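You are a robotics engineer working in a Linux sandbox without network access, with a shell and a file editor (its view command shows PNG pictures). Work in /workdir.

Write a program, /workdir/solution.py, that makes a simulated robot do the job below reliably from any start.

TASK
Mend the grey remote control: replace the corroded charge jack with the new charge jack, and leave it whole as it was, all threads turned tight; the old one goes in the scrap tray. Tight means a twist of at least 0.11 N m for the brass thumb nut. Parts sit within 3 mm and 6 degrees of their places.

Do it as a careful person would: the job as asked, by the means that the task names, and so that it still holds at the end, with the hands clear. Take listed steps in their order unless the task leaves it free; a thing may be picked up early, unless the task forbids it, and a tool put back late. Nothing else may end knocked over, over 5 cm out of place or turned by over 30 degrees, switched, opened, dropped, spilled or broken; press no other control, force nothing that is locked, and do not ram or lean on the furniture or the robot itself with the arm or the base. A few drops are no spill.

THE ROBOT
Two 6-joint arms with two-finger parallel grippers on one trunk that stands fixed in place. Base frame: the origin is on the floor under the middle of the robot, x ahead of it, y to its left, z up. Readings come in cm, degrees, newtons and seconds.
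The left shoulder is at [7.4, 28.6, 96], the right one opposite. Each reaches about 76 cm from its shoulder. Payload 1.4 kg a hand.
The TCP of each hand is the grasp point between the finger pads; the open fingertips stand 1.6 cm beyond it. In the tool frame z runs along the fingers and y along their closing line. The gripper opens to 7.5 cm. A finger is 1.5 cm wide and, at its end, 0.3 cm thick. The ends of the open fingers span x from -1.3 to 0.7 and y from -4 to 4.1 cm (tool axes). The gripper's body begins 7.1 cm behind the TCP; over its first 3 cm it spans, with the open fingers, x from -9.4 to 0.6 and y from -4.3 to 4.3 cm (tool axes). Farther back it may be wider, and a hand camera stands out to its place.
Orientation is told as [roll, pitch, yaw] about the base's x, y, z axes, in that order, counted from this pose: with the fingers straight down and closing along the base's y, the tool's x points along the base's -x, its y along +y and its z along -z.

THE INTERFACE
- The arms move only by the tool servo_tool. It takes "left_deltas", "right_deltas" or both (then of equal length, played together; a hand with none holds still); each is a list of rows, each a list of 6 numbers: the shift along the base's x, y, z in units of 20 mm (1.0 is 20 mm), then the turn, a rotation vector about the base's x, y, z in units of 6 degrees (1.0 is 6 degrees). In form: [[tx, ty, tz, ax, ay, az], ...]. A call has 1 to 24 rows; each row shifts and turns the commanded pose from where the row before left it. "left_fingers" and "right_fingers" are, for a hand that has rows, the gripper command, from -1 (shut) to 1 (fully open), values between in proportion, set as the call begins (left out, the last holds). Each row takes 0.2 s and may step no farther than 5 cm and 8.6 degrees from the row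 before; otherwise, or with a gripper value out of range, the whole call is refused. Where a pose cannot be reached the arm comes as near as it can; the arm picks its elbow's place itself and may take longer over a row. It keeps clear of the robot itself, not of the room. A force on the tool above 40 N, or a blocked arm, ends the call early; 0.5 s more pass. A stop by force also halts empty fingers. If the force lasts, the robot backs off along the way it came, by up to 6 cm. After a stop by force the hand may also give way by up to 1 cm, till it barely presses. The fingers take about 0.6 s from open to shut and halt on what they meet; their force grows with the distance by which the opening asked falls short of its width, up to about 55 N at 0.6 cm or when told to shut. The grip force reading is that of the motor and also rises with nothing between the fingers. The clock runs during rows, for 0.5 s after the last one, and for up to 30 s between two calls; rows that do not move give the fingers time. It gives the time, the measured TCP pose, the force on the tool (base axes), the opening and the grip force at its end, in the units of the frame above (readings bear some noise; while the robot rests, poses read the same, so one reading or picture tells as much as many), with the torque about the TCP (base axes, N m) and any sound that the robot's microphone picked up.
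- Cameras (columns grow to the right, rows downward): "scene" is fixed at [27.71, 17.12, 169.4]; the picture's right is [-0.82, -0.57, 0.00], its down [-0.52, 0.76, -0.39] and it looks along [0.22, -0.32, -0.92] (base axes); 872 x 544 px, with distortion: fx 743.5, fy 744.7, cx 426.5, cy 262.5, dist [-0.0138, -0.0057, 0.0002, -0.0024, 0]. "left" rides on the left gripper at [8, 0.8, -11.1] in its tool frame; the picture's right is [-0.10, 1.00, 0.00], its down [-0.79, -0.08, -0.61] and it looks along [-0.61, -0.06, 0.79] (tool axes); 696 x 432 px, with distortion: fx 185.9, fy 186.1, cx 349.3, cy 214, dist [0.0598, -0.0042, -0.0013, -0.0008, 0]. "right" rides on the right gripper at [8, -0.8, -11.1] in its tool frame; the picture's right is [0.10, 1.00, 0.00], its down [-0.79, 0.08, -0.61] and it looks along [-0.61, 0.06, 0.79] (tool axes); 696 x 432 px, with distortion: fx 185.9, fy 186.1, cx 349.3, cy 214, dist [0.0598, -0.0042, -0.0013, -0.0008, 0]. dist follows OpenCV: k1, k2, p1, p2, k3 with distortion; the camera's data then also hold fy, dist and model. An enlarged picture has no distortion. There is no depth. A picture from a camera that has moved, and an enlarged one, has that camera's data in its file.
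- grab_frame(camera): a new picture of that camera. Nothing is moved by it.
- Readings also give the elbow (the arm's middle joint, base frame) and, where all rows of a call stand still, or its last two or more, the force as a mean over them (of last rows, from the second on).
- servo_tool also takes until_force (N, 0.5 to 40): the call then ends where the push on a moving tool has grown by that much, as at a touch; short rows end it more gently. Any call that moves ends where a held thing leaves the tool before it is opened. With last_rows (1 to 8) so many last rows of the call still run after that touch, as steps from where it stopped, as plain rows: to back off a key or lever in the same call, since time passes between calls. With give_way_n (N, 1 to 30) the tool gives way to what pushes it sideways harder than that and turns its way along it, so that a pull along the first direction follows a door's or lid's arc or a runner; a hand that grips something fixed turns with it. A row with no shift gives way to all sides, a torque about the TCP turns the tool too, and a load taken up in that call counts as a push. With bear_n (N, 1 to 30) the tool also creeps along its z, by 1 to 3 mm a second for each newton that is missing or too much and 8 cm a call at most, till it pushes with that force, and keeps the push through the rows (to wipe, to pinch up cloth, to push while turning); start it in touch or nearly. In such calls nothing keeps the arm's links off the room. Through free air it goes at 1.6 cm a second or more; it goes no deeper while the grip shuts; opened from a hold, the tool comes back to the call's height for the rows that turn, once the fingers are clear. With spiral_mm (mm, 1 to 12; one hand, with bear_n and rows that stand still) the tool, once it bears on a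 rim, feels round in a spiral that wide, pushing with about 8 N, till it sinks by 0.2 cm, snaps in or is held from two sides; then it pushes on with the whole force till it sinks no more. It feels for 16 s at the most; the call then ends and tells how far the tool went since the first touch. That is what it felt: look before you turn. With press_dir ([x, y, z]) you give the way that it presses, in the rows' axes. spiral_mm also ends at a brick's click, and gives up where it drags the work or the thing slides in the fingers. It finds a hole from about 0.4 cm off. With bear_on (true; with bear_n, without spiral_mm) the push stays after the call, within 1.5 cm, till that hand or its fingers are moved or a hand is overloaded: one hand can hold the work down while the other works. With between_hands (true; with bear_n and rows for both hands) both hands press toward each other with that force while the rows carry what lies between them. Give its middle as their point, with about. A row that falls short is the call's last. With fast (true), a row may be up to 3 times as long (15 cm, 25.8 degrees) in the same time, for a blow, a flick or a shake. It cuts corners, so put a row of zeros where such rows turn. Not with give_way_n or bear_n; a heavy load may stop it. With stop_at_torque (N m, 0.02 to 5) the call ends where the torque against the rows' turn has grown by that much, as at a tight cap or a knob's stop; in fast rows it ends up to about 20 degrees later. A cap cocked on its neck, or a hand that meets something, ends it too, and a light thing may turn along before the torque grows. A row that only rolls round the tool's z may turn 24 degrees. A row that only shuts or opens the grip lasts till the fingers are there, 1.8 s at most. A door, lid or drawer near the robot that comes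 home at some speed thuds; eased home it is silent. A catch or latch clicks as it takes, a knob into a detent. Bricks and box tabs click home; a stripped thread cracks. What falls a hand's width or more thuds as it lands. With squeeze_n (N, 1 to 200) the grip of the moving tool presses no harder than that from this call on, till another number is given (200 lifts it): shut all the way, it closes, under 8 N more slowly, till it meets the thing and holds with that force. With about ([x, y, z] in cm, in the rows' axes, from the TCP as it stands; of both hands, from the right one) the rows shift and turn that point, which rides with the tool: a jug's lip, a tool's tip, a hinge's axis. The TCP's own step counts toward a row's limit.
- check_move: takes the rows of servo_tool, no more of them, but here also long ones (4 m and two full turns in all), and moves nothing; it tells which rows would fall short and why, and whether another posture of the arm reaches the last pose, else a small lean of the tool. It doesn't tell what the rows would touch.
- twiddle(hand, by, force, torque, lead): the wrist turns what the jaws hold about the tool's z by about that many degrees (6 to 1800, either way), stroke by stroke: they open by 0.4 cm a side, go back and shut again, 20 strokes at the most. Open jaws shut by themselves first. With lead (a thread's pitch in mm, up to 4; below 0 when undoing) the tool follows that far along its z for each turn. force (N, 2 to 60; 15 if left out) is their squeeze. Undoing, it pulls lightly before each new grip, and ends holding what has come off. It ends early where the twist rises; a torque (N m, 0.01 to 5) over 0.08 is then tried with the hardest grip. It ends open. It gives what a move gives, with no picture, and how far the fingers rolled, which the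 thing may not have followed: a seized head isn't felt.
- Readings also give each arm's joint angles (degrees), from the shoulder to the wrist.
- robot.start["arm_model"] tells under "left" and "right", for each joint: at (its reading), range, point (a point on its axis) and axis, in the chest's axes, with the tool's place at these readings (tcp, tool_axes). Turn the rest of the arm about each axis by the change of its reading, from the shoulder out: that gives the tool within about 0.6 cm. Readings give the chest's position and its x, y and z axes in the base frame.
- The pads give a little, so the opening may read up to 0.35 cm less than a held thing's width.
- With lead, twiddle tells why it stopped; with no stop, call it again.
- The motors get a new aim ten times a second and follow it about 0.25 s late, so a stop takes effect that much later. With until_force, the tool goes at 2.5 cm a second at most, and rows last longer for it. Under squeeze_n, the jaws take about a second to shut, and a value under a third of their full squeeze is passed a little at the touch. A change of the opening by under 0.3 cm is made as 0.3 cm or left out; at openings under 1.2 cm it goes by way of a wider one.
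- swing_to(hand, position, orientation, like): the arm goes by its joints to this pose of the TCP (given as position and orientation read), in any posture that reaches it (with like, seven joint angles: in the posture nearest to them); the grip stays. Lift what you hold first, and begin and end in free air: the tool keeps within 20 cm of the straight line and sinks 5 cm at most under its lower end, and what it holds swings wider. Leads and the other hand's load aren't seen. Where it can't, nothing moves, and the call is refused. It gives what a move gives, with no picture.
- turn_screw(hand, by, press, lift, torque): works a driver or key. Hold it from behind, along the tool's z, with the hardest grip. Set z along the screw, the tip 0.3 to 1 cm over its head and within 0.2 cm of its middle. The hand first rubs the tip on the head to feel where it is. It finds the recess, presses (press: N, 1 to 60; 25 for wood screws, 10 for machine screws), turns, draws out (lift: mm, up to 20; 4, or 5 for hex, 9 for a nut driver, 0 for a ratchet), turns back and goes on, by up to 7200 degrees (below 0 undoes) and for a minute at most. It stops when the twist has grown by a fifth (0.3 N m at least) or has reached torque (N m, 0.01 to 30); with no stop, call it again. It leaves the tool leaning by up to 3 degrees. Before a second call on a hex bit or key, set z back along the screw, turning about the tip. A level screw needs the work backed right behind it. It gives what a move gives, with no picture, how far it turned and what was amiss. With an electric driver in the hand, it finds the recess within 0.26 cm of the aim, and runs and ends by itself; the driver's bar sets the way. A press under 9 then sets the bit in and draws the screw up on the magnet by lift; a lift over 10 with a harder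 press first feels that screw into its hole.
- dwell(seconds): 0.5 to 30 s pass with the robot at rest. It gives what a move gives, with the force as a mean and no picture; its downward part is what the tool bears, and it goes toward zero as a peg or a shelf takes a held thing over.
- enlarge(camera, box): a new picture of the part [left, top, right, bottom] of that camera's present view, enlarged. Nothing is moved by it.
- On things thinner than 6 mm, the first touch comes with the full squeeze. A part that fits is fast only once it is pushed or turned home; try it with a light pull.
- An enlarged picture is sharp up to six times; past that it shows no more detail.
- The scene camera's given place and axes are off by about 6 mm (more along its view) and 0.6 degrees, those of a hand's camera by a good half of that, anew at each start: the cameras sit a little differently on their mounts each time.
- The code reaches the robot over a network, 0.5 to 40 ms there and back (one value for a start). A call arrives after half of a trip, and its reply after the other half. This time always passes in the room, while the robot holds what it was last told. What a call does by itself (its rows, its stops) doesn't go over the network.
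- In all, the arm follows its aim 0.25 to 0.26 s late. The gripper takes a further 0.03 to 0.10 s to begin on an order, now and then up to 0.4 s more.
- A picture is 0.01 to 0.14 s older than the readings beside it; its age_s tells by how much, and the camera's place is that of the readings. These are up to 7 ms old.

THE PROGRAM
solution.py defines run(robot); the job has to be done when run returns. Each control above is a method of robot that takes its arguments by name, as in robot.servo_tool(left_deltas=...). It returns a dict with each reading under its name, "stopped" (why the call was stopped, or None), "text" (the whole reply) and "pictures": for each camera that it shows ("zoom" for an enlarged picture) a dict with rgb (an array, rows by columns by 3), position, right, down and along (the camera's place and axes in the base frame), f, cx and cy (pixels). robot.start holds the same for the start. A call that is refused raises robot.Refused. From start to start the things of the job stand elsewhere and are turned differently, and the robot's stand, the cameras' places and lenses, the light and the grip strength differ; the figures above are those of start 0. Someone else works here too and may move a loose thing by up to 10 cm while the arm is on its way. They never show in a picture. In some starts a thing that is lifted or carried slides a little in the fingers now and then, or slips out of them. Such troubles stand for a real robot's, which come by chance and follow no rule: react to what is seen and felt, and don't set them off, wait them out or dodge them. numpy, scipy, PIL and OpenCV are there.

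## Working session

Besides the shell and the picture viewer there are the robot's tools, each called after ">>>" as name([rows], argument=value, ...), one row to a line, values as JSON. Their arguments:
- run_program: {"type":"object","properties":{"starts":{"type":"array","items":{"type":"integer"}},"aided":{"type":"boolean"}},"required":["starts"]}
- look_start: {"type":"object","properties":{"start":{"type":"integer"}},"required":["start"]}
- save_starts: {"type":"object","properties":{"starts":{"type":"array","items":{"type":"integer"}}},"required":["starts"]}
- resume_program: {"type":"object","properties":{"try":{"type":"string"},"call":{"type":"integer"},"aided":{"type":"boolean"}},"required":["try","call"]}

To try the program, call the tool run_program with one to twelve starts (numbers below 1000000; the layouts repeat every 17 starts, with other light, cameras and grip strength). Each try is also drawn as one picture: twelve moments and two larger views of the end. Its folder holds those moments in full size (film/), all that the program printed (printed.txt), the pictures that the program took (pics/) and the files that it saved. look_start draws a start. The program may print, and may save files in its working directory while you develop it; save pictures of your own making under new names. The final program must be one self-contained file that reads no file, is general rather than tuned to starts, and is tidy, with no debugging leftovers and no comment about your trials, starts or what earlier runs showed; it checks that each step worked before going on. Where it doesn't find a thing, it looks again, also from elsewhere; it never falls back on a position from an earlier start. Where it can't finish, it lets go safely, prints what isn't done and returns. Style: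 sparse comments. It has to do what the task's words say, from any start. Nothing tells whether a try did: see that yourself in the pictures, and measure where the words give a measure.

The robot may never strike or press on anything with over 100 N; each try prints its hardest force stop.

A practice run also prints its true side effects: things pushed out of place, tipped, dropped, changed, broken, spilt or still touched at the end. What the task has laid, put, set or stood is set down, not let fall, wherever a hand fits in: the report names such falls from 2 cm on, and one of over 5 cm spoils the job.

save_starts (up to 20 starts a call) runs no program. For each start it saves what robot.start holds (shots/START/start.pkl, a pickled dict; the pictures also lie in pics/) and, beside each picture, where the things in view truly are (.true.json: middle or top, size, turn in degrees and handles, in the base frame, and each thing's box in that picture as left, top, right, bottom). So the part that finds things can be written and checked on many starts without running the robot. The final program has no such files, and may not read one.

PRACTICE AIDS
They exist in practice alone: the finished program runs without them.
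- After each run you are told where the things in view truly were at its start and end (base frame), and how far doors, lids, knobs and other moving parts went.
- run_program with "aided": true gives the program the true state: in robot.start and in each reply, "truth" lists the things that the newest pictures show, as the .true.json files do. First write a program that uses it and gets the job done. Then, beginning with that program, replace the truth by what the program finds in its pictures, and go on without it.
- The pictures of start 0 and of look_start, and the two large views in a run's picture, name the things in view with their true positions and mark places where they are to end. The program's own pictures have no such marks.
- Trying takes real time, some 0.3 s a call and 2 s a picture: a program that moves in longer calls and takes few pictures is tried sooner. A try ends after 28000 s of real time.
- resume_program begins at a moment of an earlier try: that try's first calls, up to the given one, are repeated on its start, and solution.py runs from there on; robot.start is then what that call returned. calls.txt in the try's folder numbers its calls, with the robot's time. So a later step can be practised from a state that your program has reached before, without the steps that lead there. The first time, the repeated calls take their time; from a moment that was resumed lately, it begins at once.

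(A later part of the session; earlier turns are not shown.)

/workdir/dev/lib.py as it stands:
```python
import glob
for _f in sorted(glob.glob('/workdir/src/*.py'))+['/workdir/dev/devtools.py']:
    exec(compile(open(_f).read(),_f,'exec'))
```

```bash
cd /workdir && sed -n 1,300p src/e_bench.py
```

```text
# ---------------------------------------------------------------- finding, picking and placing

def slack(x, y, z, degrees=1.5):
    return spread(np.array([x, y, z]), degrees)


def sweeps_from(spot, obstacles):
    """The ways to slide the clamp in behind a part and wipe it outward: cost, the clamp's poses, the part's end."""
    case, *others = obstacles
    bar, part = wire(box_edges([((-0.9, -2.8, 0), (0.9, 2, 1))]), 0.7), [(0, 0, 0.3)]

    def worth(place):
        room = clearance([place], others)
        return min(clearance([(*place[:2], 3)], [case]), room + 0.5, over_mat(place), 3) + 0.4 * min(room, 3)

    def drawn_out(T):
        return [T] + (drawn_out(T @ pose((0, 1.5, 0))) if clearance(apply(T, bar), [case]) < 0.5 else [])

    def given_way(T, points, least):
        places = (T @ pose((0, y, 0)) for y in (0, 0.3, 0.65, 1))
        return next((place for place in places if clearance(apply(place, points), others) > least), None)

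    for yaw, sense, overlap in itertools.product(range(0, 360, 10), (1, -1), (0.6, 1.5)):
        entry = drawn_out(flat(*spot[:2], 0.35, yaw) @ pose((-2.5 * sense, 2.8 - overlap, 0)))[::-1]
        if len(entry) > 7 or clearance(np.concatenate([apply(T, bar) for T in entry]), others) < 0.2:
            continue
        for straight, bend in (0, 0), (0, 7), (0, 14), (2, 7), (2, 14):
            path, end, best = entry, (*spot[:2], 0.3), worth((*spot[:2], 0.3)) + 0.3
            for step in range(7):
                turn = (0, 0, sense * bend * DEG * (step >= straight))
                T = given_way(turned(path[-1], turn, end) @ pose((1.3 * sense, 0, 0)), bar, 0.2)
                along = -9 if T is None else apply(inv(T), end)[1]  # the part slides freely along the clamp
                pushed = given_way(T @ pose((1.9 * sense, along, 0)), part, 0.9) if along > -3.4 else None
                if pushed is None or (inv(T) @ pushed)[1, 3] < -2.6:
                    break
                path, end = [*path, T], pushed[:3, 3]
                if worth(end) > best + 0.3:
                    best = worth(end)
                    yield -overlap - best, path + drawn_out(T @ pose((-0.3 * sense, 0.3, 0))), end


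class Bench:
    VIEWS = [(3, 13, 17, 0), (-1, 15, 14, 10), (-2, 10, 16, -35), (10, 16, 15, -60), (-4, 3, 15, -80), (12, 18, 17, 0)]

    def __init__(self, robot):
        self.robot = robot
        self.left, self.right = self.arms = Arm(robot, "left"), Arm(robot, "right")
        self.left.other, self.right.other = self.right, self.left
        self.parts = self.nut, self.clamp, self.pack, self.old, self.new, self.tray = make_parts()
        for part in self.parts[:4]:
            part.pose = part.seat
        self.resting, self.chosen = set(), []

    def fitter(self, part):
        return self.left if part.yaw < 0 else self.right

    def rest(self, arm):
        if arm not in self.resting:
            arm.travel(arm.to_work @ hand_at(29, 36 * arm.side, BENCH_HEIGHT + 19, -20 * arm.side, -11))
            self.resting.add(arm)

    def use(self, arm):
        """Give this arm the room."""
        self.rest(arm.other)
        self.resting.discard(arm)
        return arm

    def views(self, arm):
        """Take the hand from one view of its side of the mat to the next."""
        for x, y, z, yaw in self.VIEWS:
            self.use(arm).travel(hand_at(x, 4 + y * arm.side, z, yaw * arm.side, -5), 14,
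                                 opening=None if arm.load else 7.5)
            yield

    def get_bearings(self):
        pictures = dict(self.robot.start["pictures"])
        for height in BENCH_HEIGHT + np.array([0, 0, 4, -4]):
            shots = {name: Shot(pictures[name]) for name in ("scene", "left", "right")}
            for arm in self.arms:
                arm.mask(shots[arm.name])
            _, work = max((spot_remote(s, height) for s in shots.values()), key=lambda found: found[0])
            for arm in self.arms:
                arm.locate(work)
            if all(self.calibrate(arm, height) for arm in self.arms):
                self.find(self.tray)
                self.find(self.new)
                return
            for arm in self.arms:
                self.rest(arm)
            for name in shots:
                pictures[name] = self.robot.grab_frame(camera=name)["pictures"][name]
        raise Trouble("the remote control was not found")

    def calibrate(self, arm, height):
        for _ in self.views(arm):
            shot = Shot(self.robot.grab_frame(camera=arm.name)["pictures"][arm.name])
            arm.mask(shot)
            score, work = spot_remote(shot, height)
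            LOG(arm, "spot", score, work)
            if score > 0.36 and (score > 0.45 or norm(apply(arm.to_work, work[:3, 3])) < 12):
                arm.locate(work)
            if arm.fix():
                break
        else:
            return False
        for part in self.tray, self.new:
            if part.pose is None:
                self.recognise(arm, part, self.patches_on_mat(arm), [UPRIGHT])
        for x, y, yaw in ((-3, 19, 0), (-3, 15, 20), (0, 22, -15)):
            arm.travel(hand_at(x, 4 + y * arm.side, 9, yaw * arm.side))
            if arm.find_fingers():
                return True
        return False

    # Seeing the parts.

    @staticmethod
    def picture(arm, points, hidden):
        shot = arm.zoom(apply(inv(arm.tool), points))
        for place, low, high in hidden:
            shot.hide(apply(inv(arm.camera) @ place, corners(low, high)))
        return shot

    def sight(self, arm, part, place, reach=1.5, lies=None):
        """Fit the part near this pose; given lies, in the best of them and turned any way.

        Gives the pose, the share of its edges that match and the share that is in view.
        """
        around = apply(place, part.corners(np.array([reach, reach, 0.5])))
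        rays = np.linspace(apply(place, part.corners(-0.2)), arm.camera[:3, 3], 40)
        in_front = [box for box in self.loose_things(part)
                    if clearance(np.concatenate(rays), [box]) < 0 < clearance(rays[0], [box])]
        shot = self.picture(arm, around, REMOTE_BOXES + in_front if place[2, 3] < 2.5 else [])
        view, fits = inv(arm.camera) @ place, []
        sunk = norm((place - self.new.seat)[:3, 3]) < 1  # the jack's empty seat has the jack's outline
        for lie in lies or [part.lie]:
            part.lay(lie)
            middle, edges = part.box.mean(0), np.copy(part.marked if lies else part.edges)
            if sunk:
                edges = OLD_JACK_TOP if part is self.old else NEW_JACK_TOP
            elif over_mat(place[:3, 3]) < 0:
                edges[:, 4] = ANY
            scale = shot.f / apply(view, middle)[2]
            turns = [0] if part.round else range(0, 360, 8) if lies else range(-10, 11, 5)
            vague = sunk or part.tumbled and not part.long  # its size tells too little of its distance
            guesses = [turned(pose((0, 0, z)), (0, 0, turn * DEG), middle)
                       for turn in turns for z in ((0,) if lies or vague else (-0.6, 0, 0.6))]
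            doubt = np.r_[1, 1, 0.06 if vague else 0.3, np.radians([0.7, 0.7, 0.1 if part.round else 8])]
            D, share, count = shot.match(view, edges, doubt, reach * scale, guesses, max(2, round(scale / 20)))
            shown = [shot.share_shown(carried(T, edges)) for T in (view, view @ D)]
            score = count * (2 - 1 / max(share, 0.01)) - 4 * part.tumbled
            fits.append((score, lie, place @ D, share * (shown[1] > 0.6 * shown[0]), shown[bool(lies)]))
            LOG(arm, "sight", part.name, place @ D, share, shown[1], shot if lie == (lies or [lie])[-1] else "", TRUTH(arm, part), lie, score)
        _, lie, found, *shares = max(fits, key=lambda fit: fit[0])
        part.lay(lie)
        if part is self.tray:  # its rim's two edges are easily mixed up, so its height is taken as known
            ray = apply(found, middle) - arm.camera[:3, 3]
            found = pose(ray * (place - found)[2, 3] / ray[2]) @ levelled(found)
        return found, *shares

    def survey(self, arm, places, remote=REMOTE_BOXES):
        """The colours at these places, and whether each is clear of all that is known."""
        shot = self.picture(arm, places[::7, ::7].reshape(-1, 3), remote + self.loose_things())
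        return shot.colours(apply(inv(arm.camera), places))

    def patches_on_mat(self, arm):
        """All that isn't blue; then all that is red or yellow, as things may touch."""
        places = grid(MAT[0] + 0.5, MAT[1] - 0.5, 0.7, 0.15)
        rgb, shown = self.survey(arm, places)
        warmth = sum(tints(rgb))
        return [patch for least in (0.55 * np.percentile(warmth[shown], 30), 0.7)
                for patch in blobs(shown & (warmth > least), places - (0, 0, 0.7), 5)]

    def patches_beside_mat(self, arm):
        """All that stands out from the bare bench."""
        places = grid(MAT[0] - (4, 8), MAT[1] + 3, -0.5, 0.15)
        rgb, shown = self.survey(arm, places)
        shown &= (over_mat(places) < 0) & (sum(tints(rgb)) > -0.1)
        looks = np.dstack([*tints(rgb), np.log(rgb.mean(-1) + 8) / 4])
        odd = norm(looks - np.median(looks[shown], axis=0), axis=-1) > 0.16
        return blobs(shown & odd, places + (0, 0, 0.5 - MAT_THICKNESS), 5)

    def recognise(self, arm, part, patches, lies):
        """Note the part's pose if it is one of these patches."""
        for patch in patches:
            middle, sides, _ = cv2.minAreaRect(patch[:, :2].astype(np.float32))
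            part.lay(UPRIGHT)
            if clearance([(*middle, 0.7)], self.obstacles()) > 0 and all(
                    0.4 * size < side < size + 3 for size, side in zip(part.size, sorted(sides))):
                guess = flat(*middle, patch[0, 2]) @ pose(-part.box.mean(0) * (1, 1, 0))
                place, share, shown = self.sight(arm, part, guess, 1 + part.size[1] / 2, lies)
                plain = min(over_mat(middle), over_mat(place[:3, 3])) > 0.5 and norm((place - arm.camera)[:3, 3]) < 38
                free = clearance([place[:3, 3] + (0, 0, 2)], KEEP_OUT) > 0
                if share > (0.62 if plain or part.long else 0.78) and shown > 0.6 and free:
                    # Bare faces look alike, so a part that is being righted goes on the same way round.
                    mistaken = part is not self.clamp and part.rolling @ place[:3, :3] @ part.righting < -0.8
                    part.pose = place @ flat(0, 0, 0, 180 * mistaken)
                    return True
        return False

    def search_bench(self, part):
        if part.lost_at is None:
            arms = self.arms if part.yaw < 0 or part is self.tray else self.arms[::-1]
        else:
            arms = self.arms if part.lost_at[1] > 4 else self.arms[::-1]
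        for arm in arms:
            for _ in self.views(arm):
                arm.fix()
                if any(self.recognise(arm, part, patches(arm), part.lies)
                       for patches in (self.patches_on_mat, self.patches_beside_mat)):
                    return True
                if part is self.old and self.tray.pose is not None:
                    place, share, shown = self.sight(arm, part, raised(self.tray.pose, 0.4), 4, part.lies)
                    if share > 0.7 and shown > 0.6:
                        part.pose = place
                        return True
        return False

    def search_seat(self, part):
        if part.seat is None:
            return False
        part.lay(UPRIGHT)
        arm, view = self.use(self.fitter(part)), raised(part.seat @ part.grip(self.seat_pitch(part)), 3.5)
        if part in (self.old, self.new):  # from there the case's end wall would hide it
            view = hand_at(3, 11, 10, 0)
        arm.travel(view, opening=5)
        self.seated(arm, part)
        return part.pose is not None

    def peek_under(self, side, half):
        """Where something breaks the even shade along this side of the case, or None."""
        arm, view = self.choose([(abs(yaw) / 30 + pitch / 15, 7.5, arm, side @ hand_at(-3.5, 0, 8, yaw, pitch))
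                                 for arm in self.arms for yaw in range(-80, 81, 20) for pitch in (-25, -11)])
        self.use(arm).travel(view, opening=7.5)
        arm.fix()
        places = apply(side, grid((-2, -half), (2.5, half), 0.6, 0.15))
        rgb, shown = self.survey(arm, places, [RAISED_CASE, *REMOTE_BOXES[1:]])
        LOG(arm, "peek", self.picture(arm, places[::7, ::7].reshape(-1, 3), [RAISED_CASE, *REMOTE_BOXES[1:]] + self.loose_things()), side, TRUTH(arm, self.new))
        logs = np.log(rgb + 8)
        odd = norm(logs - median_filter(logs, (45, 1, 1), mode="nearest"), axis=-1)
        odd = cv2.GaussianBlur(np.minimum(odd, 1.2) * shown, (0, 0), 5)
        LOG(arm, "under", float(odd.max()), places.reshape(-1, 3)[odd.argmax()])
        return places.reshape(-1, 3)[odd.argmax()] if odd.max() > 0.3 else None

    def search_under_case(self, part):
        for side in () if part.long else OPEN_SIDES:
            with contextlib.suppress(NoRoom):
                spot = self.peek_under(*side)
                if spot is not None:
                    self.sweep_out(part, spot)
                    if self.search_bench(part):
                        return True
        return False

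    def find(self, part):
        """Unless its place is known, look for the part on the bench, at its seat and under the case."""
        searches = [self.search_bench, self.search_seat]
        if part.lost_at is not None and part.seat is not None and norm((part.lost_at - part.seat[:3, 3])[:2]) < 2:
            searches.reverse()
        if part.pose is None and not any(search(part) for search in (*searches, self.search_under_case)):
            raise Trouble(f"the {part.name} was not found")

    def seated(self, arm, part):
        arm.fix()
        part.pose, share, _ = self.sight(arm, part, part.seat, 0.8)
        if share < (0.34 if part in (self.nut, self.old) else 0.55):  # their edges are faint
            part.lose(part.seat)
            return False
        return (abs(gap(part.pose, raised(part.seat, -0.12))) < slack(0.3, 0.3, 0.37, 5.5)).all()

    def still_there(self, arm, part):
        """Whether the part lies about where it was; its pose is noted anew."""
        place, share, shown = self.sight(arm, part, levelled(part.pose))
        if shown < 0.45:
            return True
        if share < (0.5 if part.tumbled else 0.55):
            part.lose(part.pose)
            return False
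        part.pose, shift = place, gap(part.pose, place)
        return norm(shift[:2]) < 2 and abs(shift[5]) < 15 * DEG

    def check(self, arm, part):
        if not self.still_there(arm, part):
            raise Trouble(f"the {part.name} has moved")

    def check_load(self, arm):
        """See how the part sits in the fingers now."""
        part, tips = arm.load, pose(TIPS)
        if arm.empty:
            raise Trouble(f"the {part.name} slipped from the fingers")
        shot = arm.zoom(apply(arm.held, part.corners(0.8)))
        edges = carried(inv(tips) @ arm.held, part.edges)
        scale, turns = shot.f / 14, [0] if part.round else (0, -6, 6)
        guesses = [pose((0, 0, z), (0, turn * DEG, 0)) for z in (0, 0.4, -0.4) for turn in turns]
        doubt = np.r_[0.15, 0.05, 0.2, np.radians([0.5, 1 if part.round else 4, 0.5])]
        D, share, _ = shot.match(inv(arm.mount) @ tips, edges, doubt, 0.5 * scale, guesses, max(2, round(scale / 20)))
        LOG(arm, "load", gap(np.eye(4), D), share, _, shot, arm.tool @ tips @ D @ inv(tips) @ arm.held, TRUTH(arm, part))
        if share > 0.55:
            seen, middle = tips @ D @ inv(tips) @ arm.held, part.box.mean(0)
            # A small part's distance is seen badly, so along the line of sight the likeliest shift is taken.
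```

```bash
cd /workdir && sed -n 300,530p src/e_bench.py
```

```text
            # A small part's distance is seen badly, so along the line of sight the likeliest shift is taken.
            ray, likely = apply(seen, middle) - arm.mount[:3, 3], np.array([0.08, 0.05, 0.2])
            shift, ray = (apply(seen, middle) - apply(arm.held, middle)) / likely, ray / norm(ray)
            back = -(ray / likely) @ shift / (norm(ray / likely) ** 2 + (part.size.max() / 0.3) ** 2)
            arm.held = pose(back * ray) @ seen

    # Choosing grips and places.

    def loose_things(self, but=None):
        return [(part.pose, *part.box) for part in self.parts if part.pose is not None and part is not but]

    def obstacles(self, but=None):
        loose = self.loose_things(but)
        if but and but.pose is not None and but.pose[2, 3] < -0.6:
            loose.append((np.eye(4), (*MAT[0], -MAT_THICKNESS), (*MAT[1], -0.2)))
        return REMOTE_BOXES + KEEP_OUT + [(self.left.to_work, *TRUNK)] + loose

    def choose(self, options, but=None, least=0.1, proviso=lambda option: True):
        """Of options (cost, opening, arm, tool pose, ...) the cheapest that is in reach and has room.

        A pose that was chosen before is dearer, as it may not have worked.
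        """
        points, boxes = {width: hand_points(width) for width in {o[1] for o in options}}, self.obstacles(but)
        rated = []
        for option in options:
            cost, opening, _, tool = option[:4]
            room = clearance(apply(tool, points[opening]), boxes)
            repeats = sum((abs(tool - T) < (0.1, 0.1, 0.1, 2)).all() for T in self.chosen)
            rated.append((cost + repeats ** 2 / 2 + 2.5 / np.clip(room, 0.1, 1 + least), room, option))
        for _, room, option in sorted(rated, key=lambda entry: entry[0]):
            if room > least and option[2].reaches(option[3]) and proviso(option):
                LOG(option[2], "choose", option[0], room, option[3] @ FINGERS_DOWN)
                self.chosen.append(option[3])
                return option[2:]
        raise NoRoom("no hand has room there")

    def seat_pitch(self, part):
        """The least lean at which the hand reaches the part's seat with a bent elbow: a stretched arm jerks."""
        for elbow, pitch in itertools.product((50, 40, 30), [-11] if part is self.nut else range(-11, -32, -4)):
            q = self.fitter(part).posture(raised(part.seat, 2) @ part.grip(pitch))
            if q is not None and q[2] > elbow * DEG:
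                return pitch
        raise Trouble(f"the {part.name}'s place is out of reach")

    def useful_grips(self, part):
        """The hands, leans and turns that serve to fit the part or, if it has tumbled, to tip it back."""
        if part is self.old:
            return [*itertools.product([self.left], (0, -11, -25), range(0, 360, 90))]
        if part.tumbled:
            leans, turns = ((0, -11, -25), (0, 180)) if part.long else ((33, -38), range(0, 360, 90))
            return [(arm, *grip) for grip in itertools.product(leans, turns)
                    if part.tipping(part.grip(*grip)) is not None for arm in self.arms]
        turns = range(0, 360, 20) if part.round else [0]
        return [*itertools.product([self.fitter(part)], [self.seat_pitch(part)], turns)]

    def grip_options(self, part):
        """The useful grips, and dearer ones that only serve to move the part."""
        useful = self.useful_grips(part)
        turns = range(0, 360, 20 if part.round else 180 if part.long else 90)
        leans = {0, -11, -25, -38, *(lean for _, lean, _ in useful)}
        shifts = [(0, 0, 0)] + {self.clamp: [(0, -2.5, 0), (0, 3.5, 0)], self.pack: [(0, 0, 0.7)]}.get(part, [])
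        for hand, lean, turn, roll, shift in itertools.product(self.arms, leans, turns, (0, -15, 15), shifts):
            serves = (hand, lean, turn) in useful and roll == 0 and not any(shift)
            grip = pose(shift) @ part.grip(lean, turn)
            axis = flat(0, 0, 0, part.yaw + turn)[:3, 0]
            tips = apply(grip, TIPS)
            rolled = turned(raised(grip, max(0, abs(roll) / 22 - tips[2])), axis * roll * DEG, tips)
            detour = 3 + abs(lean + 11) / 40 + abs(roll) / 20 + 2 * any(shift)
            cost = abs(yaw_of(part.pose @ grip) - part.yaw) / 300 if serves else detour
            yield cost, part.across(grip) + 1.4, hand, part.pose @ rolled, rolled, grip, serves

    def close_on(self, arm, part, goal, grip, squeeze=35):
        """Shut the fingers on the part, which has the grip `grip` with the tool at `goal`."""
        aslant = inv(part.pose) @ goal
        across = part.across(grip)
        error = gap(np.eye(4), inv(arm.tool) @ goal) * (1, 0, 1, 0, 1, 0)
        arm.grip(0, squeeze_n=squeeze)
        if not across - 0.4 < arm.width < part.across(aslant) + 0.2:
            arm.grip(across + 1.2)
            part.lose(part.pose)
            raise Trouble(f"the fingers missed the {part.name}")
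        arm.held = advanced(np.eye(4), error) @ inv(aslant if arm.width > across + 0.2 else grip)
        arm.load, part.pose = part, None

    def release(self, arm, room=1.1):
        part, arm.load = arm.load, None
        part.pose = arm.tool @ arm.held
        arm.relax()
        arm.grip(arm.width + room)
        return part

    def grasp(self, hand, part, rolled, grip):
        """Lift the part off the bench, coming in the pose `rolled` to get the grip `grip`."""
        self.use(hand).travel(raised(part.pose @ rolled, part.size[2] + 1.5), opening=part.across(grip) + 1.4)
        hand.fix()
        for height in (part.size[2] - 0.3, 0):
            self.check(hand, part)
            hand.go(raised(part.pose @ rolled, height), 0.5)
            hand.settle(raised(part.pose @ rolled, height), slack(0.2, 0.2, 0.3 if height else 0.12, 2.5))
        self.check(hand, part)
        hand.settle(part.pose @ rolled, slack(0.12, 0.12, 0.1, 2.5))
        body = apply(part.pose, part.points)
        lift = max([(*step, 1.5) for step in [(0, 0), *circle(1, 4)]],  # clear of the case's lower edge
                   key=lambda step: min(clearance(body + step, REMOTE_BOXES[:1]), 0.6))
        self.close_on(hand, part, part.pose @ rolled, grip)
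        hand.go(pose(lift) @ hand.tool, 0.5)
        self.check_load(hand)

    def plan_sweep(self, spot):
        """The best sweep that a hand can make with the clamp held by its tongue."""
        clamp, options = self.clamp, []
        boxes, sweeps = [RAISED_CASE, *self.obstacles(clamp)[1:]], [*sweeps_from(spot, self.obstacles(clamp))]
        for arm, turn, pitch in itertools.product(self.arms, (90, -90), (-5, -22, -38)):
            grip = hand_at(0, 6.2, 0.7, turn, pitch)
            at_once, passed_over = (self.can_take(arm, clamp, place, grip) for place in (clamp.pose, flat(-7, 2)))
            for tilt, roll in itertools.product((0, 12), (0, 20, -20)) if at_once or passed_over else ():
                leant = turned(pose((0, 0, abs(roll) / 80)), np.radians((tilt, roll, 0)), (0, -2.8, 0))
                options += [(cost + (tilt + abs(roll)) / 40 - at_once, arm, grip, leant, *way) for cost, *way in sweeps]
        for _, arm, grip, leant, path, end in sorted(options, key=lambda option: option[0]):
            path, points = [T @ leant for T in path], np.r_[apply(grip, hand_points(1.8)), clamp.wire]
            if all(clearance(apply(T, points), boxes) > 0.25 for T in path[::-1]) and all(
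                    arm.reaches(T @ grip) for T in path):
                LOG(arm, "plan", spot, end, _, leant, grip @ FINGERS_DOWN, path[0])
                return arm, grip, path, end
        raise NoRoom("no hand gets at it there")

    def sweep_out(self, part, spot):
        """Get a small part away from the case, with the clamp for a wiper."""
        clamp = self.clamp
        part.lose(pose(spot))
        self.find(clamp)
        if part.long or clamp.tumbled or clamp.pose[2, 3] > 1:
            raise Trouble(f"the {part.name} lies where no hand gets at it")
        arm, grip, path, end = self.plan_sweep(spot)
        if not self.can_take(arm, clamp, clamp.pose, grip):
            self.pick(clamp)
            self.park(self.right, [(arm, grip)])
        self.grasp(arm, clamp, grip, grip)
        for T in pose((0, -12, 12)), pose((0, 0, 3)):
            arm.travel(levelled(path[0]) @ T @ inv(arm.held))
            arm.fix()
        for T in raised(path[0], 2), *path:
            arm.go(T @ inv(arm.held), 0.5)
            arm.settle(T @ inv(arm.held), slack(0.25, 0.25, 0.25, 3), apply(arm.held, (0, -2, 0)), 2)
            LOG(arm, "sweep", T, arm.tool @ arm.held)
        part.pose = flat(*end[:2])
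        self.park(arm)
        part.lose(part.pose)

    def pick(self, part):
        """Take the part from the bench with the grip for fitting it; first move or tip it if need be."""
        for _ in range(7):
            self.find(part)
            try:
                hand, _, rolled, grip, serves = self.choose([*self.grip_options(part)], part)
            except NoRoom:
                self.sweep_out(part, part.pose[:3, 3])
                continue
            self.grasp(hand, part, rolled, grip)
            if not serves:
                self.park(hand)
            elif part.tumbled and part is not self.old:
                self.tip_over(hand, part.tipping(grip))
            else:
                return
        raise Trouble(f"the {part.name} could not be gripped the right way")

    def lower(self, arm, goal):
        """Bring the held part down till the bench takes it."""
        arm.travel(raised(goal, 2.5))
        meant = goal @ arm.held
        self.check_load(arm)
        goal = pose((meant - goal @ arm.held)[:3, 3]) @ goal
        arm.align(raised(goal, 2.5), slack(0.3, 0.3, 0.4, 2), looks=1)
        for depth in (0.7, 1.3, 1.9, 2.5):
            arm.go(raised(goal, -depth), 0.35)
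            if arm.tool[2, 3] > goal[2, 3] - depth + 0.35:
                break

    def set_down(self, arm, goal):
        self.lower(arm, goal)
        part = self.release(arm)
        part.pose = levelled(part.pose)
        arm.go(raised(arm.tool, part.size[2] + 0.5), 0.6)
        place, share, shown = self.sight(arm, part, part.pose)
        if share > 0.55 and shown > 0.45:
            part.pose = place

    def free_spot(self, arm, grip, proviso=lambda option: True):
        """A tool pose that stands the held part on the mat with this grip."""
        part, boxes, options = arm.load, self.obstacles(), []
        liked = {self.nut: (6, -18), self.clamp: (-4, -19), self.pack: (-6, 22)}.get(part, (-1, 22))
        body = np.concatenate(np.linspace(part.corners(), part.corners()[::-1], 5))
        spots = grid((-7, -22), (17, 29), 0, 1 + part.tumbled).reshape(-1, 3)
        spots = spots[norm((spots - apply(arm.to_work, arm.chain.points[0]))[:, :2], axis=1) < 60]
        for spot, yaw in itertools.product(spots, range(-180, 180, 20) if part.tumbled else range(-90, 91, 30)):
            place = flat(*spot, yaw)
            outline = apply(place, body)
            inside = over_mat(outline).min()
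            room = min(clearance(outline, boxes), 5) if inside > (1 if part.tumbled else -2.2) else 0
            if room > 1 + part.tumbled:
                cost = norm(spot[:2] - liked) / 10 + abs(yaw) / 40 * (not part.tumbled) + 6 / room - min(inside, 1) / 3
                options.append((cost, round(arm.width + 1.6, 1), arm, place @ grip, place))
        return self.choose(sorted(options, key=lambda option: option[0])[:1500], None, 0.6, proviso)[1]

    def can_take(self, hand, part, place, grip):
        points = apply(place @ grip, hand_points(part.across(grip) + 1.6))
        return clearance(points, self.obstacles(part)) > 0.8 and hand.reaches(place @ grip)

    def park(self, arm, takers=None):
        """Set the held part down where one of these hands gets its grip, or else a useful one."""
        part = arm.load
        useful = [(hand, part.grip(*grip)) for hand, *grip in self.useful_grips(part)[:1 if part.round else None]]
        proviso = lambda option: any(self.can_take(hand, part, option[4], grip) for hand, grip in takers or useful)
        self.set_down(self.use(arm), self.free_spot(arm, inv(arm.held), proviso))

    def tip_over(self, arm, tipping):
        part = arm.load
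        drawn_back = lambda tool: pose(tool[:3, 2] * (-4, -4, -0.6) * part.long) @ tool
        self.lower(arm, self.free_spot(arm, tipping @ inv(arm.held), lambda option: arm.reaches(drawn_back(option[3]))))
        self.release(arm, 0.7 if part.long else 1.4)
        part.rolling = part.pose[:3, :3] @ part.righting
        part.lose(part.pose)
        if part.long:  # it leans on the lower finger
            arm.go(drawn_back(arm.tool), 0.5)
        arm.go(raised(arm.tool, 3), 0.6)
```

```bash
cd /workdir && cat dev/rig2.py | head -150; cat dev/cover.py
```

```text
import sys; sys.path.insert(0,'/workdir/dev')
from lib import *
import traceback,re,lib
AID=True; TRIALS=2
def run(robot):
    robot=Counted(robot); job=Repair(robot); out=[]; rng=np.random.default_rng(int(abs(robot.start['left_position'][0]*100+robot.start['left_ft_force'][1]*1000)))
    def att(tag,i,f,n=4):
        save_job(job,i); print('=====',tag,robot.n,file=LOGF)
        if not isinstance(tag,int): out.append(f'{tag}@{robot.n}')
        for k in range(n):
            try:
                if k: job.recover()
                f(); return True
            except Trouble as e: out.append(f'[{robot.n} {str(e)[:60]}]'); print('TROUBLE',e,file=LOGF); save_job(job,i)
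        job.recover(); out.append('GAVE UP'); return False
    jack,L=job.new,job.left
    truth=lambda: np.array(re.findall(r'-?\d+\.\d+',TRUTH(L,jack)),float)
    def hide():
        job.pick(jack)
        for _ in range(25):
            side,half=OPEN_SIDES[int(rng.random()>.3)]; y=np.clip(rng.uniform(-half,half),1.2-half,half-1.2); d=rng.uniform(-.7,2.3)
            start=side@pose((-2.9,y,0))
            def push(spot,obs):
                c=side@pose((-2.9,y,0)) if jack.lost_at is None or L.load else pose((*spot[:2],0))@pose(turn=turn_of(side)); n=d-apply(inv(side),c[:3,3])[0]
                P=[c@pose((x-3.75,0,.35))@flat(0,0,0,90) for x in np.linspace(-1.3,n,5)]
                yield 0,P+[P[1]],apply(side,(d,y,0))
            lib.sweeps_from=push
            try:
                job.plan_sweep(start[:3,3])
                goal=job.choose([(rng.random(),2.8,L,start@flat(0,0,0,a)@inv(L.held)) for a in range(0,360,20)],None,.3)[1]
                break
            except NoRoom: continue
            finally: lib.sweeps_from=sweeps_from
        else: job.park(L); return
        job.set_down(job.use(L),goal); lib.sweeps_from=push
        try: job.sweep_out(jack,jack.pose[:3,3])
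        finally: lib.sweeps_from=sweeps_from
    if AID:
        peek=job.peek_under
        def find(part):
            if part is jack and part.pose is None and part.lost_at is not None:
                if clearance([part.lost_at+(0,0,1)],REMOTE_BOXES)>1.2 and Repair.search_bench(job,part): return
                s=min(OPEN_SIDES,key=lambda s:apply(inv(s[0]),part.lost_at)[0]); Repair.peek_under(job,*s)
                out.append(TRUTH(L,jack)); t=truth()+rng.normal(0,.15,3)
                if clearance([t*(1,1,0)+(0,0,1)],REMOTE_BOXES)>1 and Repair.search_bench(job,part): return
                job.n=getattr(job,'n',0)+1
                if job.n>3: raise Trouble('too many')
                job.sweep_out(part,t); out.append('->'+TRUTH(L,jack)); return find(part)
            F(job,part)
        F=Bench.find; Bench.find=lambda self,part: find(part)
    S=job.steps()
    try:
        for i in range(5): assert att(i,i,S[i][1])
        for k in range(TRIALS):
            job.n=0
            if not att('hide',5,hide,6) or not att('get',5,lambda:job.find(jack),2): break
        else:
            att('pick',5,lambda:(job.pick(jack),job.park(L)),3)
        for s in OPEN_SIDES:
            with contextlib.suppress(Trouble): job.peek_under(*s)
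    except Exception: out.append(traceback.format_exc()[-700:])
    print(*out)
import sys; sys.path.insert(0,'/workdir/dev')
import os; os.chdir('/tmp')
from lib import *
class R: start=pickle.load(open('/workdir/shots/100/start.pkl','rb'))
job=Repair(R()); L=pickle.load(open('/workdir/dev/layouts.pkl','rb'))
def setup(s):
    W,j,t=L[s]
    for a in job.arms: a.locate(W)
    job.tray.pose=t; job.clamp.pose=flat(-4,-19); job.nut.pose=flat(6,-18); job.old.pose=raised(t,.4); job.chosen=[]; job.pack.pose=None; job.new.pose=j
    if s not in PK:
        job.left.load=job.pack; job.left.width=2.8; PK[s]=job.free_spot(job.left,PULLING_GRIP); job.left.load=None; job.chosen=[]
    job.pack.pose=PK[s]
PK={}
def cases(n=60,seed=0):
    rng=np.random.default_rng(seed); out=[]; body=grid((-.75,-1.1),(.76,1.11),.7,.366).reshape(-1,3)
    for s in range(17):
        setup(s); k=0; j=L[s][1]
        while k<n:
            a,d=rng.uniform(0,2*np.pi),rng.uniform(3,10); P=flat(j[0,3]+d*np.cos(a),j[1,3]+d*np.sin(a),0,yaw_of(j)+rng.uniform(-20,20)); b=apply(P,body)
            if over_mat(b).min()<0 or clearance(b,REMOTE_BOXES[5:]+job.loose_things(job.new))<0.1: continue
            k+=1; out.append((s,P,-clearance([P[:3,3]+(0,0,3)],[(np.eye(4),(-2.65,-5.3,-20),(12.8,13.65,26))])))
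    return out
def solve_case(s,P,depth=0):
    setup(s); job.new.pose=P
    try: o=job.choose([*job.grip_options(job.new)],job.new); return 'grip'
    except NoRoom: pass
    job.new.pose=None
    try:
        arm,grip,path,end=job.plan_sweep(P[:3,3]); c=job.clamp
    except NoRoom: return 'none'
    INFO.append((s,*P[:2,3].round(1).tolist(),*end[:2].round(1).tolist()))
    if depth<3:
        r=solve_case(s,flat(*end[:2],0,yaw_of(path[-1])+90*(s%2)),depth+1); return 's'+r
    return 'more'
    if job.can_take(arm,c,c.pose,grip): return 'sweep'
    c.pose=None; job.right.load=c; job.right.width=1.8
    try: job.free_spot(job.right,c.grip(job.seat_pitch(c)),lambda o: job.can_take(arm,c,o[4],grip)); return 'over'
    except NoRoom: return 'noover'
    finally: job.right.load=None
INFO=[]
if __name__=='__main__':
    hard=[r[:3] for r in pickle.load(open('/workdir/dev/cover.pkl','rb')) if r[3]!='grip' and r[2]<float(sys.argv[1])][int(sys.argv[2])::int(sys.argv[3])]
    res=[(s,P,d,solve_case(s,P)) for s,P,d in hard]
    for lo,hi in ((-9,-.7),(-.7,1),(1,2.5),(2.5,4),(4,9)):
        r=[x[3] for x in res if lo<=x[2]<hi]; print(lo,hi,{k:r.count(k) for k in set(r)})
    print([(s,*P[:2,3].round(1).tolist(),r) for s,P,d,r in res if r[-4:]!='grip' and d<2.5])
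    if len(sys.argv)>4: print(INFO)
```

```bash
cd /workdir && cat src/f_job.py
```

```text
# ---------------------------------------------------------------- the repair

THREAD_PITCH = 0.08
THREAD_END, STUD_TIP = 7.8, 8.3
TIGHT = 0.27  # N m over the wrist's own drag: well over what is asked, as the reading is rough
PULLING_GRIP = hand_at(0, 0.6, 1.55, -90, -27)  # on the pack, leant clear of the other hand


class Repair(Bench):

    def in_remote(self, part):
        self.find(part)
        return norm((part.pose - part.seat)[:3, 3]) < 1.8

    def grip_in_seat(self, arm, part, grip, tolerance):
        goal = raised(part.pose, max(0, part.seat[2, 3] - part.pose[2, 3])) @ grip
        over = raised(goal, max(1.8, 7 - apply(goal, TIPS)[2]))
        self.use(arm).travel(raised(over, 1.5), opening=part.size[0] + 1.1)
        if not arm.fix():
            raise Trouble("the remote control is not where it was")
        arm.go(over, 0.5)
        arm.align(over, slack(0.15, 0.2, 0.3))
        arm.go(goal, 0.4)
        if not arm.align(goal, tolerance) and not arm.align(goal, 2 * tolerance, looks=2):
            arm.go(over, 0.5)
            raise Trouble(f"the fingers do not get round the {part.name}")
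        self.close_on(arm, part, goal, grip)

    def comes_free(self, arm, lift=0.7):
        """Try the held part with a light pull; it stays lifted if it comes."""
        arm.fix()
        start = arm.tool
        arm.go(raised(start, lift), 0.25)
        arm.fix()
        free = arm.tool[2, 3] - start[2, 3] > 0.45 * lift
        LOG(arm, "free", arm.tool[2, 3] - start[2, 3], lift)
        if not free:
            arm.go(start, 0.25)
        return free

    def let_go_in_seat(self, arm):
        self.release(arm)
        arm.go(raised(arm.tool, 2.5), 0.5)

    # The thumb nut.

    def nut_grip(self, yaw, height):
        return pose((0, 0, height)) @ self.nut.grip(turn=yaw - self.nut.yaw)

    def stroke_ends(self):
        yaws = [yaw for yaw in range(-85, 170, 5) if self.right.posture(self.nut_grip(yaw, 9)) is not None]
        runs = np.split(yaws, np.flatnonzero(np.diff(yaws) > 5) + 1)
        longest = max(runs, key=len)
        if len(longest) < 22:
            raise Trouble("the thumb nut is out of reach")
        return longest[0] + 10, longest[-1] - 10

    def swing(self, start, degrees, rise=0.0, hop=0.0, **options):
        """Take the tool from the pose `start` round the stud."""
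        arm, path = self.right, []
        for share in eased(int(abs(degrees) / (18 if hop else 12)) + 1):
            lift = rise * share + hop * np.sin(np.pi * share)
            path += arm.line_to(flat(0, 0, lift, degrees * share) @ start, 9, path[-1] if path else arm.q)[-1:]
        arm.follow(path, fast=True, **options)

    def grip_nut(self, yaw, squeeze):
        """Come to the nut on its stud with this yaw and take it."""
        arm, nut = self.use(self.right), self.nut
        goal = self.nut_grip(yaw, nut.pose[2, 3])
        if norm(apply(arm.tool, TIPS) - apply(goal, TIPS)) < 0.8:
            now = yaw_of(arm.tool)
            self.swing(self.nut_grip(now, nut.pose[2, 3]), yaw - now, hop=0.5, learn=True)
        else:
            arm.travel(raised(goal, 3.5), opening=3)
            arm.align(raised(goal, 1.8), slack(0.15, 0.15, 0.3))
            arm.go(goal, 0.5)
        arm.fix()
        arm.settle(goal, slack(0.1, 0.1, 0.12))
        self.close_on(arm, nut, goal, nut.grip(), squeeze)
        return goal

    def leave_nut(self, height):
        self.release(self.right).pose = pose((0, 0, height))
        self.right.anchor()

    def take_nut_off(self):
        arm, nut = self.right, self.nut
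        if not self.in_remote(nut):
            return
        low, high = self.stroke_ends()
        for _ in range(int(12 * 360 / (high - low))):
            rise = THREAD_PITCH * (high - low) / 360
            height = min(nut.pose[2, 3] + rise, THREAD_END)
            self.swing(self.grip_nut(low, 50), high - low, rise)
            LOG(arm, "undone", height, TRUTH(arm, nut))
            if height > THREAD_END - 0.1 and self.comes_free(arm):
                arm.go(raised(arm.tool, 1), 0.4)
                return self.park(arm)
            self.leave_nut(height)
        raise Trouble("the thumb nut does not come off")

    def twists(self):
        """Turn on round the stud in small steps, giving the twist read after each."""
        arm = self.right
        start, q = arm.tool, arm.q
        for degrees in range(3, 40, 3):
            ahead = arm.line_to(flat(0, 0, 0, -degrees) @ start, 9, q)[-1]
            way, q = np.clip((ahead - q) / (0.3 * DEG), -1, 1) * (0, 0, 0, 1, 1, 1), ahead
            arm.send([q + arm.lead(q, way)] * 2)
            LOG(arm, "twist", degrees, arm.torque, (q - arm.q)[5] / DEG, arm.heard[-12:])
            yield arm.torque[2]

    def resistance(self, drag):
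        """Turn on with a hard grip for as long as the nut resists; gives the most twist that it took."""
        self.right.grip(0, squeeze_n=200)
        felt = []
        for twist in self.twists():
            felt.append(twist - drag)
            if felt[-1] > TIGHT or len(felt) > 4 and max(felt[-4:]) < 0.07:
                break
        return max(felt)

    def start_nut(self, yaw, stroke):
        """Set the nut on the stud and turn it till the thread holds it."""
        arm = self.right
        self.pick(self.nut)
        arm.held = arm.held @ flat(0, 0, 0, yaw_of(inv(arm.held)) - yaw)
        for _ in range(3):
            self.lower_onto_stud(arm, THREAD_END + 0.2)
            self.swing(pose((0, 0, THREAD_END)) @ inv(arm.held), -stroke - 30, force=(0, 0, -2))
            if not self.comes_free(arm):
                return self.leave_nut(THREAD_END - 0.05)
        raise Trouble("the thumb nut does not take the thread")

    def put_nut_on(self):
        arm, nut = self.right, self.nut
        low, high = self.stroke_ends()
        stroke, drag, felt = high - low - 35, None, [0, 0]
        if not self.in_remote(nut):
            self.start_nut(high, stroke)
        for _ in range(int(12 * 360 / stroke)):
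            height = max(nut.pose[2, 3] - THREAD_PITCH * stroke / 360, nut.seat[2, 3])
            # With so light a grip the fingers slip before the thread is strained.
            self.swing(self.grip_nut(high, 12), -stroke, force=(0, 0, -1))
            if drag is not None and height < nut.seat[2, 3] + 0.07:
                felt.append(self.resistance(drag))
            LOG(arm, "done", height, TRUTH(arm, nut))
            self.leave_nut(height)
            if drag is None:
                drag = max(0, np.median([*itertools.islice(self.twists(), 5)]))
            if felt[-1] > TIGHT or min(felt[-2:]) > 0.7 * TIGHT:
                break
        else:
            raise Trouble("the thumb nut does not come tight")
        arm.go(raised(arm.tool, 2.5), 0.5)
        arm.go(self.nut_grip(high - 30, STUD_TIP + 1.5))
        if not self.seated(arm, nut):
            raise Trouble("the thumb nut is not down on the clamp")

    # Taking parts out.

    def lift_clamp(self):
        arm, clamp = self.right, self.clamp
        self.grip_in_seat(arm, clamp, clamp.grip(self.seat_pitch(clamp)), slack(0.1, 0.2, 0.1))
        if not any(self.comes_free(arm, lift) for lift in (1.0, 1.6)):
            self.let_go_in_seat(arm)
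            raise Trouble("the pack clamp does not lift")
        arm.go(raised(clamp.seat, 2.6) @ inv(arm.held), 0.4)

    @contextlib.contextmanager
    def holding_down(self):
        """The right hand presses on the clamp's post meanwhile."""
        arm, press = self.right, pose((0.4, 1.6, 6.3), (27 * DEG, 0, 0)) @ hand_at(0, 0, 0, 0, -11)
        corner = (0.55, 0, 1.55)
        self.resting.discard(arm)
        arm.travel(pose((0, -4, 5.5)) @ press, opening=0)
        arm.fix()
        arm.go(raised(press, 2.8))
        arm.align(raised(press, 2.8), slack(0.2, 0.2, 0.3, 2))
        try:
            arm.go(press, 0.4)
            arm.drive([(press, (0, 8, -22), 8)], corner)
            yield
        finally:
            if arm.aim is not None:
                arm.bears([(press, (0, 0, 0), 8)], corner)
            arm.go(raised(press, 3))
            arm.go(pose((0, -5, 5.5)) @ press)

    def pull_out(self, part):
        arm, place = self.left, part.pose
        if part is self.pack:
            self.grip_in_seat(arm, part, PULLING_GRIP, slack(0.15, 0.3, 0.25))
        else:
            self.grip_in_seat(arm, part, part.grip(self.seat_pitch(part)), slack(0.12, 0.12, 0.15))
        start, upward = arm.tool, arm.straight_pull()
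        rise = lambda: arm.tool[2, 3] - start[2, 3]
        with self.holding_down():
            arm.heard = ""
            arm.grip(0, squeeze_n=200)
            for pull in range(4, 37, 2):
                jolted = not arm.bears([(start, pull * upward, 3)])
                # The arm bends under the pull, so the readings rise before the part does.
                if jolted or "pop" in arm.heard or rise() > 1.1 + 0.03 * pull:
                    if rise() < 1.6:
                        arm.go(pose((0, -0.2, 2)) @ start, 0.5)
                    break
            else:
                arm.drive([(start, (0, 0, 0), 5)])
        arm.fix()
        if rise() < 0.7:
            arm.go(start, 0.25)
            self.let_go_in_seat(arm)
            part.pose = place
            raise Trouble(f"the {part.name} does not come out")

    def take(self, part):
        """Get the part into the hand that fits it, from the mat or out of the remote."""
        if not self.in_remote(part):
            self.pick(part)
        elif part is self.clamp:
            self.lift_clamp()
        else:
            self.pull_out(part)

    def set_aside(self, part):
        if self.in_remote(part):
            self.take(part)
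            self.park(self.fitter(part))

    def scrap_old_jack(self):
        arm, old, tray = self.left, self.old, self.tray
        in_tray = lambda: (abs(apply(inv(tray.pose), old.pose[:3, 3])) < tray.box[1] - (0.5, 0.5, 0)).all()
        self.find(tray)
        self.find(old)
        if in_tray():
            return
        self.take(old)
        for _ in range(4):
            self.find(tray)
            options = []
            for yaw, lean in itertools.product(range(-180, 180, 20), (0, 8, 16, 24)):
                goal = arm.leant(flat(*tray.pose[:2, 3], 0.4 + lean / 50, yaw) @ inv(arm.held), lean)
                options.append((abs(yaw) / 200 + lean / 10, 2.6, arm, goal))
            goal, before = self.choose(options, tray)[1], tray.pose
            self.use(arm).travel(raised(goal, 3))
            if self.still_there(arm, tray):
                break
        else:
            raise Trouble("the scrap tray keeps moving")
        self.set_down(arm, pose((*(tray.pose - before)[:2, 3], 0)) @ goal)
        if not in_tray():
            raise Trouble("the corroded jack does not lie in the tray")

    # Putting parts in.

    def lower_onto_stud(self, arm, height):
        """Set the held part's bore over the stud and work it down past the tip to this height."""
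        at = lambda z, x=0, y=0: pose((x, y, z)) @ inv(arm.held)
        self.use(arm).travel(at(STUD_TIP + 1.5))
        for _ in range(4):
            arm.fix()
            self.check_load(arm)
            bore = arm.held[:3, 3]
            arm.go(at(STUD_TIP + 0.3), 0.4)
            arm.align(at(STUD_TIP + 0.2), slack(0.08, 0.08, 0.15, 1.2), bore)
            arm.go(at(STUD_TIP - 0.7), 0.2)
            for _ in range(5):
                arm.fix()
                LOG(arm, "onstud", arm.tool @ arm.held, TRUTH(arm, arm.load))
                x, y, z = apply(arm.tool, bore)
                if z < height and np.hypot(x, y) < (0.11 if z > THREAD_END else 0.25):
                    return
                arm.go(at(z - 0.3, -0.4 * x, -0.4 * y), 0.2, force=(0, 0, -1))
            arm.go(at(STUD_TIP + 0.8), 0.4)
        raise Trouble(f"the {arm.load.name} does not go onto the stud")

    def put_clamp_on(self):
        arm, clamp = self.right, self.clamp
        self.take(clamp)
        self.lower_onto_stud(arm, STUD_TIP - 0.6)
        at = lambda z, yaw=0: clamp.seat @ flat(0, 0, z, yaw) @ inv(arm.held)
        for yaw in (0, 3, -3, 6, -6):
            arm.drive([(at(0.7, yaw), (0, 0, -1), 5)])
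            arm.fix()
            LOG(arm, "onpin", arm.tool @ arm.held, TRUTH(arm, clamp))
            if (arm.tool @ arm.held)[2, 3] < clamp.seat[2, 3] + 0.9:
                break
        else:
            raise Trouble("the pack clamp does not go onto its pin")
        arm.drive([(at(-0.3), (0, 0, -2), 6)])
        self.let_go_in_seat(arm)
        for _ in range(3):
            seated = self.seated(arm, clamp)
            if clamp.pose is None or abs(yaw_of(clamp.pose)) < 3:
                break
            arm.go(at(0), 0.4)  # a light pinch sets it straight
            arm.align(at(0), slack(0.06, 0.2, 0.15), looks=3)
            arm.grip(0, squeeze_n=5)
            arm.grip(arm.width + 1.1)
            arm.go(raised(arm.tool, 2.5), 0.5)
        if not seated:
            raise Trouble("the pack clamp is not seated")

    def put_pack_in(self):
        """One end goes in first and is pushed to the wall; then the pack is levelled and pressed down."""
        arm, pack = self.left, self.pack
        self.take(pack)
        at = lambda x, y, z, dip=0: pack.seat @ pose((x, y, z), (-dip * DEG, 0, 0)) @ inv(arm.held)
        off = lambda: (arm.tool @ arm.held - pack.seat)[:3, 3]
        self.use(arm).travel(at(0, 0, 3.5))
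        for attempt in range(4):
            arm.fix()
            self.check_load(arm)
            for height, tolerance in ((1.8, slack(0.1, 0.15, 0.25, 1)), (1.1, slack(0.15, 0.25, 0.15, 1))):
                arm.go(at(0, -0.3, height, 4), 0.4)
                arm.align(at(0, -0.3, height, 4), tolerance, looks=3)
            arm.drive([(at(0, 0.15, 1, 4), (0, 1.5, 0), 4)])
            arm.fix()  # LOG
            LOG(arm, "wall", arm.tool @ arm.held, TRUTH(arm, pack))
            for strength in (0, 1, 1.5, 1.5):
                side = -strength * np.sign(off()[0])
                arm.drive([(at(0.15 * side, 0.1, 0.2), (1.2 * side, 0.7, -3), 8)])
                arm.fix()
                LOG(arm, "bay", arm.tool @ arm.held, TRUTH(arm, pack))
                if off()[2] < 0.6 or abs(off()[1]) > 0.4:
                    break
            for push in range(8, 33, 4) if (abs(off()) < (0.18, 0.4, 0.9)).all() else ():
                arm.bears([(at(0, 0, -0.3), (0, 0, -push), 4)])
                arm.fix()
                LOG(arm, "press", arm.tool @ arm.held, TRUTH(arm, pack))
                if off()[2] < 0.12:
                    break
                arm.grip(0, squeeze_n=200)
            if off()[2] < 0.4:
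                break
            arm.go(at(0, -0.3, 2.2), 0.4)
        else:
            raise Trouble("the battery pack does not go into its bay")
        arm.drive([(at(0, 0, -0.3), (0, 0, 0), 4)])
        self.let_go_in_seat(arm)
        if not self.seated(arm, pack):
            raise Trouble("the battery pack is not seated")

    def slide_into_seat(self, arm, jack):
        """The jack is leant and slid along the wall, till its low edge meets the side of its seat."""
        at = lambda x, y, z, roll=0: jack.seat @ pose((x, y, z), (0, -roll * DEG, 0)) @ inv(arm.held)
        arm.go(at(0.3, -0.25, 1, 7), 0.4)
        arm.align(at(0.3, -0.25, 1, 7), slack(0.15, 0.15, 0.25, 2), arm.held[:3, 3], looks=3)
        LOG(arm, "hover", arm.tool @ arm.held, TRUTH(arm, jack))
        arm.go(at(0.3, 0.1, 0.9, 7), force=(0, 1, 0))
        arm.go(at(0.3, 0.05, 0.15, 7), 0.3, force=(0, 1, -1))
        side, level = 1, False
        for step in range(9):
            arm.fix()
            x, y, z = (arm.tool @ arm.held - jack.seat)[:3, 3]
            LOG(arm, "in", arm.tool @ arm.held, TRUTH(arm, jack))
            if level and z < 0.28 + 0.02 * step and abs(x) < 0.15:
                return True
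            side = np.sign(x) if abs(x) > 0.1 else side
            level = step > 0 and not level and abs(x) < 0.1
            if level:
                arm.go(at(x, y + 0.05, z - 0.45), 0.2, force=(-0.5 * side, 1, -1))
            else:
                arm.go(at(-(0.05 + 0.03 * step) * side, max(y, 0) + 0.05, z - 0.1, 7 * side), 0.2, force=(0, 1, -2.5))
        arm.go(raised(arm.tool, 0.7), 0.4)
        return False

    def put_new_jack_in(self):
        arm, jack, point = self.left, self.new, (0, 0, 2)
        self.take(jack)
        over = lambda z: jack.seat @ pose((0.2, -0.4, z)) @ inv(arm.held)
        self.use(arm).travel(over(3.8))
        arm.fix()
        self.check_load(arm)
        arm.go(over(3.1), 0.4)
        arm.align(over(3.1), slack(0.25, 0.2, 0.35, 3), arm.held[:3, 3], looks=3)
        arm.heard = ""
        if not any(self.slide_into_seat(arm, jack) for _ in range(3)):
            raise Trouble("the new jack does not go into its seat")
        start = arm.tool
        arm.grip(0, squeeze_n=200)
        arm.relax()
        for push in range(6, 36, 3):
            arm.bears([(start, (0, 0, -push), 2)], point)
            if "snap" in arm.heard:
                break
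        else:
            raise Trouble("the new jack does not snap home")
        arm.drive([(start, (0, 0, 0), 5)], point)
        self.let_go_in_seat(arm)

    # Running the steps.

    def recover(self):
        """Leave both hands empty."""
        for arm in self.arms:
            arm.relax()
            if arm.load and arm.empty:
                arm.load.lose(arm.tool @ arm.held)
                arm.load = None
        for arm in self.arms:
            if arm.load:
                self.use(arm)
                if norm((arm.tool @ arm.held - arm.load.seat)[:3, 3]) < 1.5 and not self.comes_free(arm, 1.2):
                    self.let_go_in_seat(arm)
                else:
                    self.park(arm)

    def withdraw(self):
        for arm in self.arms:
            self.rest(arm)

    def steps(self):
        return [("find the remote control", self.get_bearings),
                ("take the thumb nut off", self.take_nut_off),
                ("lift the pack clamp off", lambda: self.set_aside(self.clamp)),
                ("lift the battery pack out", lambda: self.set_aside(self.pack)),
                ("put the corroded jack in the scrap tray", self.scrap_old_jack),
                ("fit the new jack", self.put_new_jack_in),
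                ("put the battery pack back", self.put_pack_in),
                ("put the pack clamp back", self.put_clamp_on),
                ("screw the thumb nut tight", self.put_nut_on),
                ("take the hands away", self.withdraw)]

    def attempt(self, title, step, tries=8):
        for again in range(tries):
            try:
                if again:
                    self.recover()
                step()
                return True
            except (Trouble, self.robot.Refused) as trouble:
                print(f"While trying to {title}: {trouble}")
        return False


def run(robot):
    job = Repair(robot)
    steps = job.steps()
    for index, step in enumerate(steps):
        if not job.attempt(*step):
            job.attempt("let go", job.recover, 2)
            job.attempt(*steps[-1], 2)
            print("Not done: " + "; ".join(title for title, _ in steps[index:]))
            return
    print("The new jack is in, the remote control is whole again, and the old jack is in the scrap tray.")
```

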